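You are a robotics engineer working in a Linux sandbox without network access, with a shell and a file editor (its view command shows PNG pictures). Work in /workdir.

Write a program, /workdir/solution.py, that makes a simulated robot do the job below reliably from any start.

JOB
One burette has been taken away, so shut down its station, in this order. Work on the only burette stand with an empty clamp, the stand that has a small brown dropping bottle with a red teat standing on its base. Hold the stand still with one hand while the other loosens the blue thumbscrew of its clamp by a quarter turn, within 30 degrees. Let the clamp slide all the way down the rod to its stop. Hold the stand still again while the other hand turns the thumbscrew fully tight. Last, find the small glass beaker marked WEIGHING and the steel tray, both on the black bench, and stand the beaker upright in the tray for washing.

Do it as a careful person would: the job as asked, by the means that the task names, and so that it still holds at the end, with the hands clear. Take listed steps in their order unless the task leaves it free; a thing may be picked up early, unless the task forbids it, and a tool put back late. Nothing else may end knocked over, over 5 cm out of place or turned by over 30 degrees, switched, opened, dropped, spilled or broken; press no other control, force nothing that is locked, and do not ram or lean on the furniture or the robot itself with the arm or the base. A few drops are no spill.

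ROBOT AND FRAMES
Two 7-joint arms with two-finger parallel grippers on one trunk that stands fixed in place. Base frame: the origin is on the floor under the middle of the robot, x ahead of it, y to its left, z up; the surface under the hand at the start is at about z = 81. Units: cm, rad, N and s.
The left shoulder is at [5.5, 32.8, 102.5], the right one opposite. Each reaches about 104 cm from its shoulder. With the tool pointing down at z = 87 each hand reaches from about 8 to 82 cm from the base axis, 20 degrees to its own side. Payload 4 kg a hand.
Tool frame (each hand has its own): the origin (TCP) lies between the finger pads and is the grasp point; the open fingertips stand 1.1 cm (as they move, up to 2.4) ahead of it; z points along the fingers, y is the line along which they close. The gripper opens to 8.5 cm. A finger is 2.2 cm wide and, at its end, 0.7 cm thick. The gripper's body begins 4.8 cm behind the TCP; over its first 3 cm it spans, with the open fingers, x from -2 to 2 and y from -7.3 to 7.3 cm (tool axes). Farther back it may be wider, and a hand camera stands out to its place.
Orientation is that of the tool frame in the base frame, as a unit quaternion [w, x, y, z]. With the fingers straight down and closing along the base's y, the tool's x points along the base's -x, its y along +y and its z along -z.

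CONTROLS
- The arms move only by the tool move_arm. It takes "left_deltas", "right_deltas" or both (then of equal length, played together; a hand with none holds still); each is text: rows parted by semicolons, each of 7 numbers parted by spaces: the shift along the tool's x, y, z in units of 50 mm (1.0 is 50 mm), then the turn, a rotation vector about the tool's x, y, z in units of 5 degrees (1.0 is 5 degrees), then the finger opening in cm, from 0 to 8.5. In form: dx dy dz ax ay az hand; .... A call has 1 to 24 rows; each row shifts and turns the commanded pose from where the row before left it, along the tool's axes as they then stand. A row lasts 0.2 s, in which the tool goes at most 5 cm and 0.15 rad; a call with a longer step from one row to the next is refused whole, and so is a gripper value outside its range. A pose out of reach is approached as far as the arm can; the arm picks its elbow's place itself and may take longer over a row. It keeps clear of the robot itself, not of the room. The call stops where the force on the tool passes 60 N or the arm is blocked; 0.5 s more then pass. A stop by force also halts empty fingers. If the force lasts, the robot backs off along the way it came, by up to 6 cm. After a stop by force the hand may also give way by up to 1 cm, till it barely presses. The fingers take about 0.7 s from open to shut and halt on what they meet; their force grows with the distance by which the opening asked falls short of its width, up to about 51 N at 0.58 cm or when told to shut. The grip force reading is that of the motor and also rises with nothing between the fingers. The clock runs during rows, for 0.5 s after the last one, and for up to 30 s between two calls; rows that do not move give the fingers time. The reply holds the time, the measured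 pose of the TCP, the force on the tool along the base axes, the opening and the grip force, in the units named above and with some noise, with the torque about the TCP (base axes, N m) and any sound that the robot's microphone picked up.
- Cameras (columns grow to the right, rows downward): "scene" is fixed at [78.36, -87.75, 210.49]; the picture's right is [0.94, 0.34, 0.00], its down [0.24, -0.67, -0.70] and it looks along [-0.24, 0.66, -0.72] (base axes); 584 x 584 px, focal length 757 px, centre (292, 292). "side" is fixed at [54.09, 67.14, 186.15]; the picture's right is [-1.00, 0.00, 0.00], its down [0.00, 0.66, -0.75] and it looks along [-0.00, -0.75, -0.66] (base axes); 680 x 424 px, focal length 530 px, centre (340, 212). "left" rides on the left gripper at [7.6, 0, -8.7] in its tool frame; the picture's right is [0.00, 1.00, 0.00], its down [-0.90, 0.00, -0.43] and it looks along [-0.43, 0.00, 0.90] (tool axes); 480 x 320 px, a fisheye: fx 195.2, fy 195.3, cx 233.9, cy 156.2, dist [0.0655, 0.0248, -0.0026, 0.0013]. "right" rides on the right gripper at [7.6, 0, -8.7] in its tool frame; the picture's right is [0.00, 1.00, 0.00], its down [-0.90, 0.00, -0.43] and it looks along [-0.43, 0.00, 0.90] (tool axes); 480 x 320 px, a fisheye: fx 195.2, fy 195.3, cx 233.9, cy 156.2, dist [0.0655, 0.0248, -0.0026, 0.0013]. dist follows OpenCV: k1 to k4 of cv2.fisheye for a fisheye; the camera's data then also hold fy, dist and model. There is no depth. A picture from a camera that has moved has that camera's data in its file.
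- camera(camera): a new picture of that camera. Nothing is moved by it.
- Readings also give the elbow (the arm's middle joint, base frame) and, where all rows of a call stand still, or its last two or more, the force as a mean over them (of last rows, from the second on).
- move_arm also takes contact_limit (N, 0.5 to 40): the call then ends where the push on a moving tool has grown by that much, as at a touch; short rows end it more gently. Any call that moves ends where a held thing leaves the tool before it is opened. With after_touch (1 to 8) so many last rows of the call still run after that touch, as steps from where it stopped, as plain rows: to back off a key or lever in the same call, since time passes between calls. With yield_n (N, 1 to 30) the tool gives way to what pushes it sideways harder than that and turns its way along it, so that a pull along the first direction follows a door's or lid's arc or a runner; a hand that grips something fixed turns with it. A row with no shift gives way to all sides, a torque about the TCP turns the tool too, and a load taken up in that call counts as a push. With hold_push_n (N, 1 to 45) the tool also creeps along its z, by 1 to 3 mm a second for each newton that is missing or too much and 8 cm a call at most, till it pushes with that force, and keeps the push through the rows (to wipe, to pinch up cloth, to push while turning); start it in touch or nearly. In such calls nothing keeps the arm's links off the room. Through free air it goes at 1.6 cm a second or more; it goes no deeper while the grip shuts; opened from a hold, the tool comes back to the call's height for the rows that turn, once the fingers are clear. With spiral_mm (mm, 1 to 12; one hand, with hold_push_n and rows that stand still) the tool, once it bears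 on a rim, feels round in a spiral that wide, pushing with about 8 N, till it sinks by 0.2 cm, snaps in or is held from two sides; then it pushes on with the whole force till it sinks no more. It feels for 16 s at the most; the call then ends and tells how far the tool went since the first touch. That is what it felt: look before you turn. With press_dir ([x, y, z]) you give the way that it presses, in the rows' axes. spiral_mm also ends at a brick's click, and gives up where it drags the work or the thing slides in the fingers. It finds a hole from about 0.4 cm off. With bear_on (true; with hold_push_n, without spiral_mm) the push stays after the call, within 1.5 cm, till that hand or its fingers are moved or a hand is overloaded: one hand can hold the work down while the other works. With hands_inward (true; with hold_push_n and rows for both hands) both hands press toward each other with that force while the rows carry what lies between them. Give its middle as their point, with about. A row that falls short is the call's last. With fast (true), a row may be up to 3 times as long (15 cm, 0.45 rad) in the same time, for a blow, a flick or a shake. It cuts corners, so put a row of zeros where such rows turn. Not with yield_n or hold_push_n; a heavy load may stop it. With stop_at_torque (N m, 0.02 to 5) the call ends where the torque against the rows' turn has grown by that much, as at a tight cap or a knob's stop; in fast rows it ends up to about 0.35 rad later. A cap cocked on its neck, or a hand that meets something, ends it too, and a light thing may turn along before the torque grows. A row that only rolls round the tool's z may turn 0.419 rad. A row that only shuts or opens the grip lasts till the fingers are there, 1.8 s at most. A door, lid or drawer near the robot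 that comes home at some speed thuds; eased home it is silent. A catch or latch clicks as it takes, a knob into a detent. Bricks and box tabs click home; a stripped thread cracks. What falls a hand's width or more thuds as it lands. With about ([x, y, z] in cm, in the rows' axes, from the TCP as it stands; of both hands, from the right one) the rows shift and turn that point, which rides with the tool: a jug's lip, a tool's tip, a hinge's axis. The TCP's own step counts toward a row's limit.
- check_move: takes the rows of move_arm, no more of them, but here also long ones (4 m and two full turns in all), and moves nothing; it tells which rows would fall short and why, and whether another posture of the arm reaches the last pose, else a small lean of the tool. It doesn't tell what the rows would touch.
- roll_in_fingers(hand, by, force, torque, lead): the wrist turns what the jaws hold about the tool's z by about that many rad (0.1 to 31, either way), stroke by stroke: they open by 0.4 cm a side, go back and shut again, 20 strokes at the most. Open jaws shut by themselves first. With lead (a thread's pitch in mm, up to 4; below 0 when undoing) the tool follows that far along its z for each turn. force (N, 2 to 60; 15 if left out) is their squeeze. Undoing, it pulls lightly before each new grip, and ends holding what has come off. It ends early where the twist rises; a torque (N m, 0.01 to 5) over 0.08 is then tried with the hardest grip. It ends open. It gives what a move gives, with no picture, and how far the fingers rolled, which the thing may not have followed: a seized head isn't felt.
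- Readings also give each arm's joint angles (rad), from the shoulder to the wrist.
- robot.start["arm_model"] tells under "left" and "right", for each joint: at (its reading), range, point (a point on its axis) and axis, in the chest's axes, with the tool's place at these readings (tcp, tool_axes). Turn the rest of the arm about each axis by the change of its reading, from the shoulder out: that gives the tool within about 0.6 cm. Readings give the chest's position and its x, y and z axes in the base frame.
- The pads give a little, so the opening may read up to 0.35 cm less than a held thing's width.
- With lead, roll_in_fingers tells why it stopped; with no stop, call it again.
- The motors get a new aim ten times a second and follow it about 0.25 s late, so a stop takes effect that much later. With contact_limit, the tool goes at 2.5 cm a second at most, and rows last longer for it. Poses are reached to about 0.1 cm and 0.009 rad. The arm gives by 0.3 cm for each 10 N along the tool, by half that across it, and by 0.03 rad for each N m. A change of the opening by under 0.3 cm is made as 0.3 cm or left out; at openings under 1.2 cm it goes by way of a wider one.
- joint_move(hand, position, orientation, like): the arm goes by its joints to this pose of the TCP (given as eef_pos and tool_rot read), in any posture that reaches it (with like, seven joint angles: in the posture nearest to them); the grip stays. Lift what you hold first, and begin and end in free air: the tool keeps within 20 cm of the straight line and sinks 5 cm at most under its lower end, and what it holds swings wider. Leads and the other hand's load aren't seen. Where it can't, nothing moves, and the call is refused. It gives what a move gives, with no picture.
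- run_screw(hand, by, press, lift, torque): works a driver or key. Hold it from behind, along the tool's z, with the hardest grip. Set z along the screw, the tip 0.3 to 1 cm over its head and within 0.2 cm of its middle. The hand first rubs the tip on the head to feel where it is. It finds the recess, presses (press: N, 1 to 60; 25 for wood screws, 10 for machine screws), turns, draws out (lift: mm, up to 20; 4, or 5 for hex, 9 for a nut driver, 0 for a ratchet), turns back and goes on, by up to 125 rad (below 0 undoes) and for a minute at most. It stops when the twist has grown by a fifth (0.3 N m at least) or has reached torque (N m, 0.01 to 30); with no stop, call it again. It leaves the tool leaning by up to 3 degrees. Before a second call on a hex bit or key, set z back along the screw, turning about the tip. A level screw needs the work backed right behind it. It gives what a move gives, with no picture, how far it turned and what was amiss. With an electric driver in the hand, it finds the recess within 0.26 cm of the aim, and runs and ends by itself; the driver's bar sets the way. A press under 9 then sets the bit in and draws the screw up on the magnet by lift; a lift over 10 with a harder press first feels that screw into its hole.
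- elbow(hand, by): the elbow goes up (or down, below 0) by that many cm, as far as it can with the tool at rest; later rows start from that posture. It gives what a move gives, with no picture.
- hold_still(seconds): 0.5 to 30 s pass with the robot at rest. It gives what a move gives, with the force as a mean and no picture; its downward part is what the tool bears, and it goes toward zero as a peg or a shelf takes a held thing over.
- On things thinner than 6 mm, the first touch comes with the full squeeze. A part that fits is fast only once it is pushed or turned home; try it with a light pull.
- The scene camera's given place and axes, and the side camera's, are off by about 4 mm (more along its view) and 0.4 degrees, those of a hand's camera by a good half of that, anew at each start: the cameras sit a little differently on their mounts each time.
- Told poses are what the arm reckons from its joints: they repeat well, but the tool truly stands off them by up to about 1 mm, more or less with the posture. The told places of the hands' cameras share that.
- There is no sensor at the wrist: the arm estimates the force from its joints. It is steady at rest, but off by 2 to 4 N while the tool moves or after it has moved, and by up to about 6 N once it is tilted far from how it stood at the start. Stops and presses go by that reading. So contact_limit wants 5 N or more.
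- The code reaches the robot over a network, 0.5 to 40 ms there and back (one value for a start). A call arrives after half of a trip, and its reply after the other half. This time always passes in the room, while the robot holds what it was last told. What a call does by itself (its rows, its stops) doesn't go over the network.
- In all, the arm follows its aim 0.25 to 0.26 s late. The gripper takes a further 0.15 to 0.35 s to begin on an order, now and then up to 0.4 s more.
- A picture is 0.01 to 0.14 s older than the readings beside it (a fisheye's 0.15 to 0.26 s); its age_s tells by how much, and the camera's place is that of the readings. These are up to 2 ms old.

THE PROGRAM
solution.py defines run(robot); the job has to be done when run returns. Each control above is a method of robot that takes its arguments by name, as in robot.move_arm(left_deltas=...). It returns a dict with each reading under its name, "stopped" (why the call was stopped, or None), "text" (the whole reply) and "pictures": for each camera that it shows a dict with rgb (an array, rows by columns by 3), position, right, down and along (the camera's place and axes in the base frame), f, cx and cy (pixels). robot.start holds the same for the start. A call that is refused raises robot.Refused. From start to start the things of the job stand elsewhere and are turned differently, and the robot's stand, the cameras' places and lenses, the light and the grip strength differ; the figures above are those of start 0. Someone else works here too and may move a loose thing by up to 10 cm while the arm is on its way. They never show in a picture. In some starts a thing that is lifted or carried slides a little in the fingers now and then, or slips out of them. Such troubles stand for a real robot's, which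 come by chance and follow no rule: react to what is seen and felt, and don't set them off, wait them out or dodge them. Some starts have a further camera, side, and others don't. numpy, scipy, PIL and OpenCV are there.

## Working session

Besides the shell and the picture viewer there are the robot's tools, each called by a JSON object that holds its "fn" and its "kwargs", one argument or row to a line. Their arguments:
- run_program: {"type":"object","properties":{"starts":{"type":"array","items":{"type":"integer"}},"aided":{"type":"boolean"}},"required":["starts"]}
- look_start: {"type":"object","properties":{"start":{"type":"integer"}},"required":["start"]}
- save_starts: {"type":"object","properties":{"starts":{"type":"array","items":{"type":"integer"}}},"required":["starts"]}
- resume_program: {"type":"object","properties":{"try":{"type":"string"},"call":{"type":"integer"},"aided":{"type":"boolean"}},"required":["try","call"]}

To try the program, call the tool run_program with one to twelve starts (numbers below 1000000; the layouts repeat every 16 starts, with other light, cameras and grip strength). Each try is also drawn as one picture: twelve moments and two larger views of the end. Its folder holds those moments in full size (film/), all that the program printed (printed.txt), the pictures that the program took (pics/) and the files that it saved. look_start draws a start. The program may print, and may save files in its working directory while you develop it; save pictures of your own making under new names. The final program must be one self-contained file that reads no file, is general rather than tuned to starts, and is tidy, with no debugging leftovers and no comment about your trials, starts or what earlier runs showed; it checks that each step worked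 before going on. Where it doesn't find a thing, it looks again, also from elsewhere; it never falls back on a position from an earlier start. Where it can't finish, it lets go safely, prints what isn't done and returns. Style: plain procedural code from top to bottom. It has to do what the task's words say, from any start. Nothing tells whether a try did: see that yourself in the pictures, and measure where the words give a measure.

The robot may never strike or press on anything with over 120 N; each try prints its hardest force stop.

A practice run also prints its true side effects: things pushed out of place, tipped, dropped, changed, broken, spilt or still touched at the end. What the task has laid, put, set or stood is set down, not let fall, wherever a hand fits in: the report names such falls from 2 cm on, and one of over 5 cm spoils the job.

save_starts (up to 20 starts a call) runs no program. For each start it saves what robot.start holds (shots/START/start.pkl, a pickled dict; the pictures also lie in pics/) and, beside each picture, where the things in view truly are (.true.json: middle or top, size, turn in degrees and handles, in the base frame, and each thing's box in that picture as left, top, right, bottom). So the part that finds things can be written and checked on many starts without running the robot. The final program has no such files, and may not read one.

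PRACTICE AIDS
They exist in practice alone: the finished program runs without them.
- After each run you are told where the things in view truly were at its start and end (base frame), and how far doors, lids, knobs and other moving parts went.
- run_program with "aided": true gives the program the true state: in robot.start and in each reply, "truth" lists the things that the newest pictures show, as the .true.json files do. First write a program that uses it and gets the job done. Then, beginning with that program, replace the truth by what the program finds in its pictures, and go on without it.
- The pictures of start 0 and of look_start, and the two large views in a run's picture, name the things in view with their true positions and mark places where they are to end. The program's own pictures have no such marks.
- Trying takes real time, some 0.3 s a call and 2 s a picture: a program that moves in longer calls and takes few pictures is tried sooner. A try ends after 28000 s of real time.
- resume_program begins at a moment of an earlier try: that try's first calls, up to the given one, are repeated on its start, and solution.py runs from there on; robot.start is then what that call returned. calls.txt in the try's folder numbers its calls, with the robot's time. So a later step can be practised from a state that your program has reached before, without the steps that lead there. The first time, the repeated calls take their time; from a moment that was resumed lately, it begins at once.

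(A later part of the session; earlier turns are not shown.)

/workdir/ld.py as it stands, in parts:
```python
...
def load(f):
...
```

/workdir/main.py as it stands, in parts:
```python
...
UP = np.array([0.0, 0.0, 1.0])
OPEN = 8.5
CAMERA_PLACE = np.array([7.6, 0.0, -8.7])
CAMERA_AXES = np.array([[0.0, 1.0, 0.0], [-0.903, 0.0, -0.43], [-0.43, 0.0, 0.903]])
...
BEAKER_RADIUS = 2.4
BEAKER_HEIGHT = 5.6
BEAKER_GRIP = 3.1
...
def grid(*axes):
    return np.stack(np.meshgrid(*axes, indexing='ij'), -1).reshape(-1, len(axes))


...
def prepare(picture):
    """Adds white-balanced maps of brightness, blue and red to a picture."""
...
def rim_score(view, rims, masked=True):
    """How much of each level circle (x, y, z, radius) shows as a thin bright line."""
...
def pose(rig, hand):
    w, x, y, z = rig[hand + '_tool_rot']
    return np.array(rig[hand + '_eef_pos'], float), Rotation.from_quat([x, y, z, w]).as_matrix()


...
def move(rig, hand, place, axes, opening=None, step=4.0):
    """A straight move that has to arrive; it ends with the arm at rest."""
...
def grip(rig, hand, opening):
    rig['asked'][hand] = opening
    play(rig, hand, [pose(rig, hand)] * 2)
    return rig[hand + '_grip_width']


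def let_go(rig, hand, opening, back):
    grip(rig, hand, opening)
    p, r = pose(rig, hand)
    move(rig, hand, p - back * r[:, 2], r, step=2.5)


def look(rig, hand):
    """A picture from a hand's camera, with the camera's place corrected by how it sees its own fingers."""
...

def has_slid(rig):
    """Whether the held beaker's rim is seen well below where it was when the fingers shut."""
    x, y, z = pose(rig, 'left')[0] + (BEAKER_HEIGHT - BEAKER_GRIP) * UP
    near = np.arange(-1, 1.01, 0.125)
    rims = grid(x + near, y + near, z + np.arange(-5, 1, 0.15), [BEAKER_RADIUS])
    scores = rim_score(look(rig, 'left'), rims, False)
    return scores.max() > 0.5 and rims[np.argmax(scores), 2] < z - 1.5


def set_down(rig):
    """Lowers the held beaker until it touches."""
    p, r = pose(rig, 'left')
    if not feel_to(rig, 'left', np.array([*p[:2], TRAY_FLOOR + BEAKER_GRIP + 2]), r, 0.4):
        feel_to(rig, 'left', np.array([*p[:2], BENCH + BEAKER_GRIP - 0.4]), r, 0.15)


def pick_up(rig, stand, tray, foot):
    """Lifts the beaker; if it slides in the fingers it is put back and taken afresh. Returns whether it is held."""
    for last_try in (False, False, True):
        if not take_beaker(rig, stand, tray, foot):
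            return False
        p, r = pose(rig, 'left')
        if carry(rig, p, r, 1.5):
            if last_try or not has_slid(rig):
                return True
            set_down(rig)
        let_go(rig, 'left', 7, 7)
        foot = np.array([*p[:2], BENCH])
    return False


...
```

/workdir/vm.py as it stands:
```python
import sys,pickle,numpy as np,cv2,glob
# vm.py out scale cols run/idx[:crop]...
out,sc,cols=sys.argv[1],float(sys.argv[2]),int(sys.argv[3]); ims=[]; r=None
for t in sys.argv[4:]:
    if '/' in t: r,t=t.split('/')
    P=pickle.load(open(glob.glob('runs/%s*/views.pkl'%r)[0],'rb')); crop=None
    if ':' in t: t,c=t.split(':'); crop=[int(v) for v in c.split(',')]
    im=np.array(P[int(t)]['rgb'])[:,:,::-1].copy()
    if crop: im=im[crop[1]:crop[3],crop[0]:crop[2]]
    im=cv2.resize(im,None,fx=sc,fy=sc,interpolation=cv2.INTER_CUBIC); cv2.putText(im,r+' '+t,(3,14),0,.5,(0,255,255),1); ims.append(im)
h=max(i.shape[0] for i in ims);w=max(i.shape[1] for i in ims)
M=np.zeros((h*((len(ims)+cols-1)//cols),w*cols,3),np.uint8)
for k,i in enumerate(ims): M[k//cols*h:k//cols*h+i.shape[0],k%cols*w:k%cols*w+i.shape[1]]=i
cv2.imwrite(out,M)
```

```bash
cd /workdir && cat runs/018_start37/log.txt | cut -c1-130; sed -n 72,80p runs/014_start37/calls.txt
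```

```text
l t=133.7 n=5 p=[59.28  1.5  93.48] z=[ 0.47 -0.01 -0.88] e=[-0.02  0.02 -0.02] 0.002 F=[0.0, 0.8, 0.1] M=[-0.08, -0.14, -0.07] w=
PIC 0 left [([73.0, 16.2, 91.4], 0.0), ([59.4, 1.5, 93.4], 0), ([47.0, -10.0, 83.1], 0)]
    has_slid -> False
    pick_up -> True
l t=136.1 n=9 p=[ 47.01 -10.03  93.54] z=[ 0.34 -0.34 -0.88] e=[ 0.01 -0.03  0.04] 0.007 F=[-0.3, 0.4, 0.5] M=[0.07, 0.26, -0.03] 
    mount_error -> [0.01 0.04 0.29]
PIC 1 right [([73.0, 16.2, 91.4], 0.0), ([47.1, -10.1, 93.5], 0), ([47.0, -10.0, 83.1], 0)]
    find_tray -> ([ 47.1 -10.   92. ], 0.87)
l t=140.4 n=18 p=[46.97 -9.94 86.52] z=[ 0.34 -0.34 -0.88] e=[-0.04  0.09  0.02] 0.009 F=[-1.2, 0.6, -0.2] M=[0.17, -0.17, 0.19] w
l t=144.6 n=19 p=[ 46.93 -10.07  84.43] z=[ 0.34 -0.33 -0.88] e=[-0.08 -0.04  0.73] 0.002 F=[-1.5, 0.4, 0.4] M=[0.11, -0.01, 0.18]
    mount_error -> [0.01 0.04 0.29]
PIC 2 right [([73.0, 16.2, 91.4], 0.0), ([47.0, -10.1, 84.4], 0), ([47.0, -10.0, 83.1], 0)]
    find_tray -> ([47.05 -9.55 88.5 ], 0.68)
    carry_to_tray -> [47.05 -9.55 88.5 ]
l t=146.0 n=1 p=[47.01 -9.95 84.43] z=[ 0.34 -0.33 -0.88] e=[0.08 0.12 0.  ] 0.000 F=[-1.5, 0.1, 0.2] M=[0.22, -0.07, 0.12] w=7.00
l t=147.7 n=6 p=[43.89 -6.95 92.36] z=[ 0.34 -0.33 -0.88] e=[-0.09 -0.01  0.01] 0.000 F=[-0.8, 1.1, -0.1] M=[-0.04, 0.09, 0.03] w=
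l t=149.0 n=4 p=[42.71 -5.29 95.93] z=[ 0.33 -0.33 -0.88] e=[-0.02 -0.06 -0.05] 0.008 F=[0.7, -0.3, -1.6] M=[0.1, -0.05, 0.06] w=8
    mount_error -> [ 0.07  0.29 -0.25]
PIC 3 left [([73.0, 16.2, 91.4], 0.0), ([47.1, -10.0, 84.4], 0), ([47.0, -10.0, 83.1], 0)]
    find_tray -> ([47.05 -9.95 88.25], 0.93)
    find_beaker -> ([ 47.11 -10.03  81.4 ], 0.72)
    beaker_in_tray -> True
72 128.5 s move_arm
73 130.3 s move_arm
74 132.2 s move_arm
75 134.5 s move_arm
76 134.5 s camera
77 135.8 s move_arm
78 137.3 s move_arm
79 137.3 s camera
80 139.8 s move_arm
```

```bash
cd /workdir && cat > x3.py <<'EOF'

def run(robot):
    global take_beaker
    rig = dict(robot.start, robot=robot); rig['asked'] = {'left': 7, 'right': OPEN}
    rig['pad views'] = {'left': [], 'right': []}; rig['mount'] = {'left': np.zeros(3), 'right': np.zeros(3)}
    stand = {'yaw': 0.0, 'front': np.array([70.4, 17.6, 82.8])}
    tray = np.array([47., -10, 90]); real = take_beaker; first = [1]
    take_beaker = lambda *a: bool(first and first.pop()) or real(*a)
    try:
        grip(rig, 'left', 7); p, r = pose(rig, 'left')
        move(rig, 'left', p + 3.2 * UP, r); grip(rig, 'left', 0)
        if pick_up(rig, stand, tray, np.array([59.4, 1.5, 81])):
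            # drop test
            for h in (88, 91, 93.5):
                p, r = pose(rig, 'left')
                move(rig, 'left', [*p[:2], h], r)
                grip(rig, 'left', 5.3); let_go(rig, 'left', 7, 5); look(rig, 'left')
                b = _T['weighing beaker']; print(h, b['centre'], b['tilt'])
                if not real(rig, stand, tray, np.array([*b['centre'][:2], 81])): break
    finally: pickle.dump(_V, open('views.pkl', 'wb'))
EOF
cat main.py dbg.py x3.py > solution.py
```

```text
(no output)
```

{"fn": "resume_program", "kwargs": {
  "try": "014_start37",
  "call": 73,
  "aided": true
}}

```text
start 37: the program ran to its end; ended at 194 s after 54 calls; force stops 0; side effects: weighing beaker tipped; weighing beaker was dropped, not set down; weighing beaker was let fall 10 cm into its place; picture: runs/019_start37/film.png
truly, at the start (base frame, cm): burette stand middle [78.2, 15.6, 111.9], turned -90.0 degrees; third stand thumbscrew middle [73.0, 17.6, 134.4], turned to 0.0 degrees (shut 0.0, open 180.0); third stand burette clamp middle [76.5, 16.8, 134.4], slid to -0.0 (shut 0.0, open 43.0); weighing beaker middle [59.4, 1.5, 84.0], turned -109.0 degrees; steel tray top [47.0, -10.0, 81.3], turned -90.0 degrees; small glass funnel middle [50.0, -35.0, 86.1], turned -90.0 degrees; steel tray middle [47.0, -10.0, 83.1], turned -90.0 degrees; upturned acid burette clamp lever middle [73.9, -25.0, 134.4], turned to -0.5 degrees (shut 0.0, open 35.0); third stand free clamp lever middle [74.0, 23.1, 134.4], turned to -12.0 degrees (shut 0.0, open 35.0); fourth stand thumbscrew middle [73.0, -16.6, 134.1], turned to -0.0 degrees (shut 0.0, open 180.0); alkali burette clamp lever middle [73.9, 44.2, 136.7], turned to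 -0.5 degrees (shut 0.0, open 35.0)
truly, at the end (base frame, cm): burette stand middle [78.2, 15.6, 111.9], turned -90.0 degrees; third stand thumbscrew middle [73.0, 16.2, 91.4], turned to 0.0 degrees (shut 0.0, open 180.0); third stand burette clamp middle [76.5, 15.4, 91.4], slid to 43.0 (shut 0.0, open 43.0); weighing beaker middle [65.0, -3.9, 83.3], turned -158.0 degrees; steel tray top [47.0, -10.0, 81.3], turned -90.0 degrees; steel tray middle [47.0, -10.0, 83.1], turned -90.0 degrees; upturned alkali burette clamp lever middle [73.9, 7.3, 91.4], turned to -12.0 degrees (shut 0.0, open 35.0); burette stand middle [78.2, -14.7, 111.7], turned -90.0 degrees; third stand free clamp lever middle [73.9, 21.8, 91.4], turned to -12.0 degrees (shut 0.0, open 35.0); small glass funnel middle [50.0, -35.0, 86.1], turned -90.0 degrees; upturned acid burette clamp lever middle [73.9, -25.0, 134.4], turned to -0.5 degrees (shut 0.0, open 35.0); dropper middle [80.7, 20.6, 90.8], turned -120.0 degrees; fourth stand thumbscrew middle [73.0, -16.6, 134.1], turned to -0.0 degrees (shut 0.0, open 180.0); dropping bottle middle [80.7, 20.6, 88.0], turned -120.0 degrees; beaker middle [86.0, -8.3, 116.1], turned -142.0 degrees; fourth stand burette clamp middle [76.5, -16.7, 134.1], slid to 0.0 (shut 0.0, open 42.0)
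truly, parts that move: third stand thumbscrew turns from 0 (shut) to 180 (open) degrees: 0 at the start, 0 to 0 on the way, 0 at the end; third stand burette clamp slides from 0 (shut) to 430 (open) mm: -0 at the start, -0 to 430 on the way, 430 at the end; upturned acid burette clamp lever turns from 0 (shut) to 35 (open) degrees: -0.5 at the start, -0.5 to -0.5 on the way, -0.5 at the end; third stand free clamp lever turns from 0 (shut) to 35 (open) degrees: -12 at the start, -12 to -12 on the way, -12 at the end; fourth stand thumbscrew turns from 0 (shut) to 180 (open) degrees: -0 at the start, -0 to -0 on the way, -0 at the end; alkali burette clamp lever turns from 0 (shut) to 35 (open) degrees: -0.5 at the start, -0.5 to -0.5 on the way, -0.5 at the end; upturned alkali burette clamp lever turns from 0 (shut) to 35 (open) degrees: -12 at the start, -12 to -12 on the way, -12 at the end; fourth stand burette clamp slides from 0 (shut) to 420 (open) mm: 0 at the start, 0 to 0 on the way, 0 at the end
88 [60.8, 1.9, 84.0] 0
91 [62.0, 5.1, 84.0] 0
93.5 [65.0, -3.9, 83.3] 87
```

```bash
cd /workdir && grep -v "^l " runs/019_start37/log.txt | cut -c1-130; grep -i "stopp\|sound\|hear" runs/019_start37/log.txt | cut -c1-60,170-330
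```

```text
PIC 0 left [([73.0, 16.2, 91.4], 0.0), ([59.5, 1.5, 90.4], 0), ([47.0, -10.0, 83.1], 0)]
    has_slid -> True
    choose_grasp -> (0, 62)
    mount_error -> [ 0.04  0.33 -0.13]
PIC 1 left [([73.0, 16.2, 91.4], 0.0), ([59.4, 1.4, 84.0], 0), ([47.0, -10.0, 83.1], 0)]
    find_beaker -> ([59.28  1.42 81.  ], 1.00)
    mount_error -> [ 0.04  0.33 -0.13]
PIC 2 left [([73.0, 16.2, 91.4], 0.0), ([59.4, 1.4, 84.0], 0), ([47.0, -10.0, 83.1], 0)]
    find_beaker -> ([59.28  1.36 81.  ], 1.00)
    mount_error -> [ 0.04  0.33 -0.13]
PIC 3 left [([73.0, 16.2, 91.4], 0.0), ([59.4, 1.4, 84.0], 0), ([47.0, -10.0, 83.1], 0)]
    find_beaker -> ([59.37  1.39 81.  ], 1.00)
    take_beaker -> True
PIC 4 left [([73.0, 16.2, 91.4], 0.0), ([59.8, 1.5, 90.4], 13), ([47.0, -10.0, 83.1], 0)]
    has_slid -> False
    pick_up -> True
PIC 5 left [([73.0, 16.2, 91.4], 0.0), ([60.8, 1.9, 84.0], 0), ([47.0, -10.0, 83.1], 0)]
    choose_grasp -> (0, 62)
    mount_error -> [ 0.04  0.34 -0.11]
PIC 6 left [([73.0, 16.2, 91.4], 0.0), ([60.8, 1.9, 84.0], 0), ([47.0, -10.0, 83.1], 0)]
    find_beaker -> ([60.58  1.9  81.  ], 1.00)
PIC 7 left [([73.0, 16.2, 91.4], 0.0), ([60.8, 1.9, 84.0], 0), ([47.0, -10.0, 83.1], 0)]
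    find_beaker -> ([60.69  1.88 81.  ], 1.00)
PIC 8 left [([73.0, 16.2, 91.4], 0.0), ([60.8, 1.9, 84.0], 0), ([47.0, -10.0, 83.1], 0)]
    find_beaker -> ([60.74  1.82 81.  ], 1.00)
    take_beaker -> True
PIC 9 left [([73.0, 16.2, 91.4], 0.0), ([62.0, 5.1, 84.0], 0), ([47.0, -10.0, 83.1], 0)]
    choose_grasp -> (0, 62)
PIC 10 left [([73.0, 16.2, 91.4], 0.0), ([62.0, 5.1, 84.0], 0), ([47.0, -10.0, 83.1], 0)]
    find_beaker -> ([61.87  5.07 81.  ], 1.00)
PIC 11 left [([73.0, 16.2, 91.4], 0.0), ([62.0, 5.1, 84.0], 0), ([47.0, -10.0, 83.1], 0)]
    find_beaker -> ([61.96  5.02 81.  ], 1.00)
PIC 12 left [([73.0, 16.2, 91.4], 0.0), ([62.0, 5.1, 84.0], 0), ([47.0, -10.0, 83.1], 0)]
    find_beaker -> ([61.97  5.05 81.  ], 1.00)
    take_beaker -> True
PIC 13 left [([73.0, 16.2, 91.4], 0.0), ([65.0, -3.9, 83.3], 87), ([47.0, -10.0, 83.1], 0)]
    choose_grasp -> (0, 50)
PIC 14 left [([73.0, 16.2, 91.4], 0.0), ([65.0, -3.9, 83.3], 87), ([47.0, -10.0, 83.1], 0)]
    find_beaker -> ([64.97 -3.33 81.  ], 0.31)
    take_beaker -> False
l t=140.8 n=18 p=[59.29  1.44 87.15] z=[ 0.47 -0.   -0.88] e.5] {'contact_limit': 7} stopped in row 18 (left hand): the force on the tool changed by as much as was asked; the commanded pose now l 
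l t=189.4 n=1 p=[61.95  4.99 93.51] z=[ 0.47 -0.   -0.88] e= 1.7]   ['heard: thud']
```

```bash
cd /workdir && cat > e22.py <<'EOF'
import glob,pickle,sys,numpy as np
from main import *
def tcp_of(v):
    R=np.array([v['right'],v['down'],v['along']]).T@CAMERA_AXES
    return np.array(v['position'])-R@CAMERA_PLACE
for d in sorted(sum([glob.glob('runs/%s*'%a) for a in sys.argv[1:]],[])):
    for i,v in enumerate(pickle.load(open(d+'/views.pkl','rb'))):
        b=v['truth'].get('weighing beaker')
        if v['hand']=='left' and b and b['centre'][2]>86:
            x,y,z=tcp_of(v)+2.5*UP; near=np.arange(-1,1.01,.125)
            rims=grid(x+near,y+near,z+np.arange(-5,1,.15),[2.4]); s=rim_score(prepare(v),rims,False); hi=rims[:,2]>z-1.5
            print(d[5:],i,'true %.1f tilt %d'%(b['centre'][2]+2.6-z,b['tilt']),'hi %.2f@%.1f'%(s[hi].max(),rims[hi][s[hi].argmax(),2]-z),'lo %.2f@%.1f'%(s[~hi].max(),rims[~hi][s[~hi].argmax(),2]-z))
EOF
python3 e22.py 015 016 017 018 019; python3 vm.py v/a.png 1.3 3 019/0 4 13 016_start34/20 016_start36/20 016_start37/20
```

```text
015_start37 3 true -1.9 tilt 2 hi 0.38@-0.8 lo 0.58@-1.8
015_start37 4 true -1.9 tilt 1 hi 0.40@-0.6 lo 0.72@-1.8
015_start37 5 true -2.0 tilt 1 hi 0.36@-0.8 lo 0.73@-1.8
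015_start37 6 true -1.9 tilt 1 hi 0.41@-0.6 lo 0.71@-1.8
015_start37 7 true -1.9 tilt 1 hi 0.37@-0.6 lo 0.72@-1.8
015_start37 8 true -1.9 tilt 1 hi 0.39@-0.8 lo 0.73@-1.8
016_start34 20 true 0.0 tilt 0 hi 0.91@0.1 lo 0.31@-1.5
016_start36 20 true 0.2 tilt 0 hi 1.00@0.1 lo 0.35@-1.7
016_start37 20 true -0.0 tilt 0 hi 0.75@-0.0 lo 0.37@-1.5
017_start37 0 true 0.1 tilt 0 hi 0.81@-0.0 lo 0.41@-1.5
018_start37 0 true 0.0 tilt 0 hi 0.80@-0.0 lo 0.38@-1.5
019_start37 0 true -3.1 tilt 0 hi 0.36@0.3 lo 0.54@-3.2
019_start37 4 true -3.1 tilt 13 hi 0.32@-0.3 lo 0.45@-3.6
```

View /workdir/v/a.png

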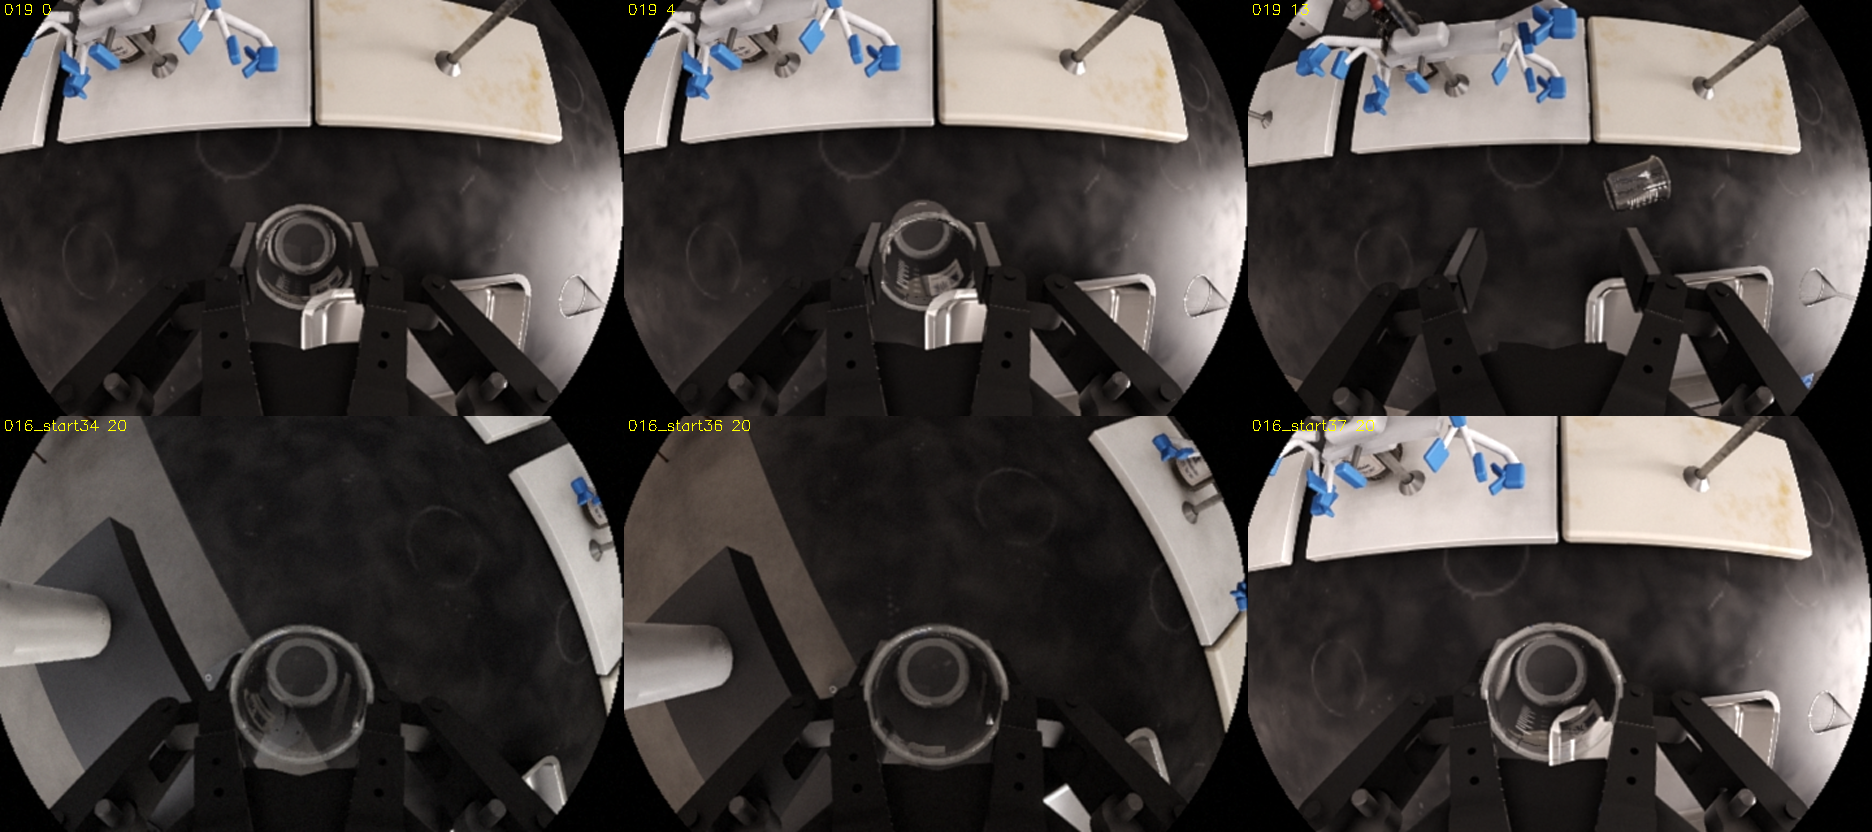

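```bash
cd /workdir && python3 - <<'EOF'
s=open('main.py').read()
old=s[s.index('def has_slid'):s.index('def set_down')]
new='''def sits_well(rig):
    """Whether the held beaker's rim is seen level and about as high as it was when the fingers shut."""
    rim = pose(rig, 'left')[0] + (BEAKER_HEIGHT - BEAKER_GRIP) * UP
    rims = grid(*[np.arange(c - 1, c + 1.01, 0.125) for c in rim], [BEAKER_RADIUS])
    return rim_score(look(rig, 'left'), rims, False).max() > 0.5


'''
s=s.replace(old,new).replace("if last_try or not has_slid(rig):","if last_try or sits_well(rig):")
open('main.py','w').write(s)
d=open('dbg.py').read().replace('has_slid','sits_well'); open('dbg.py','w').write(d)
EOF
cat main.py dbg.py > solution.py; python3 -c "import solution"
```

```text
(no output)
```

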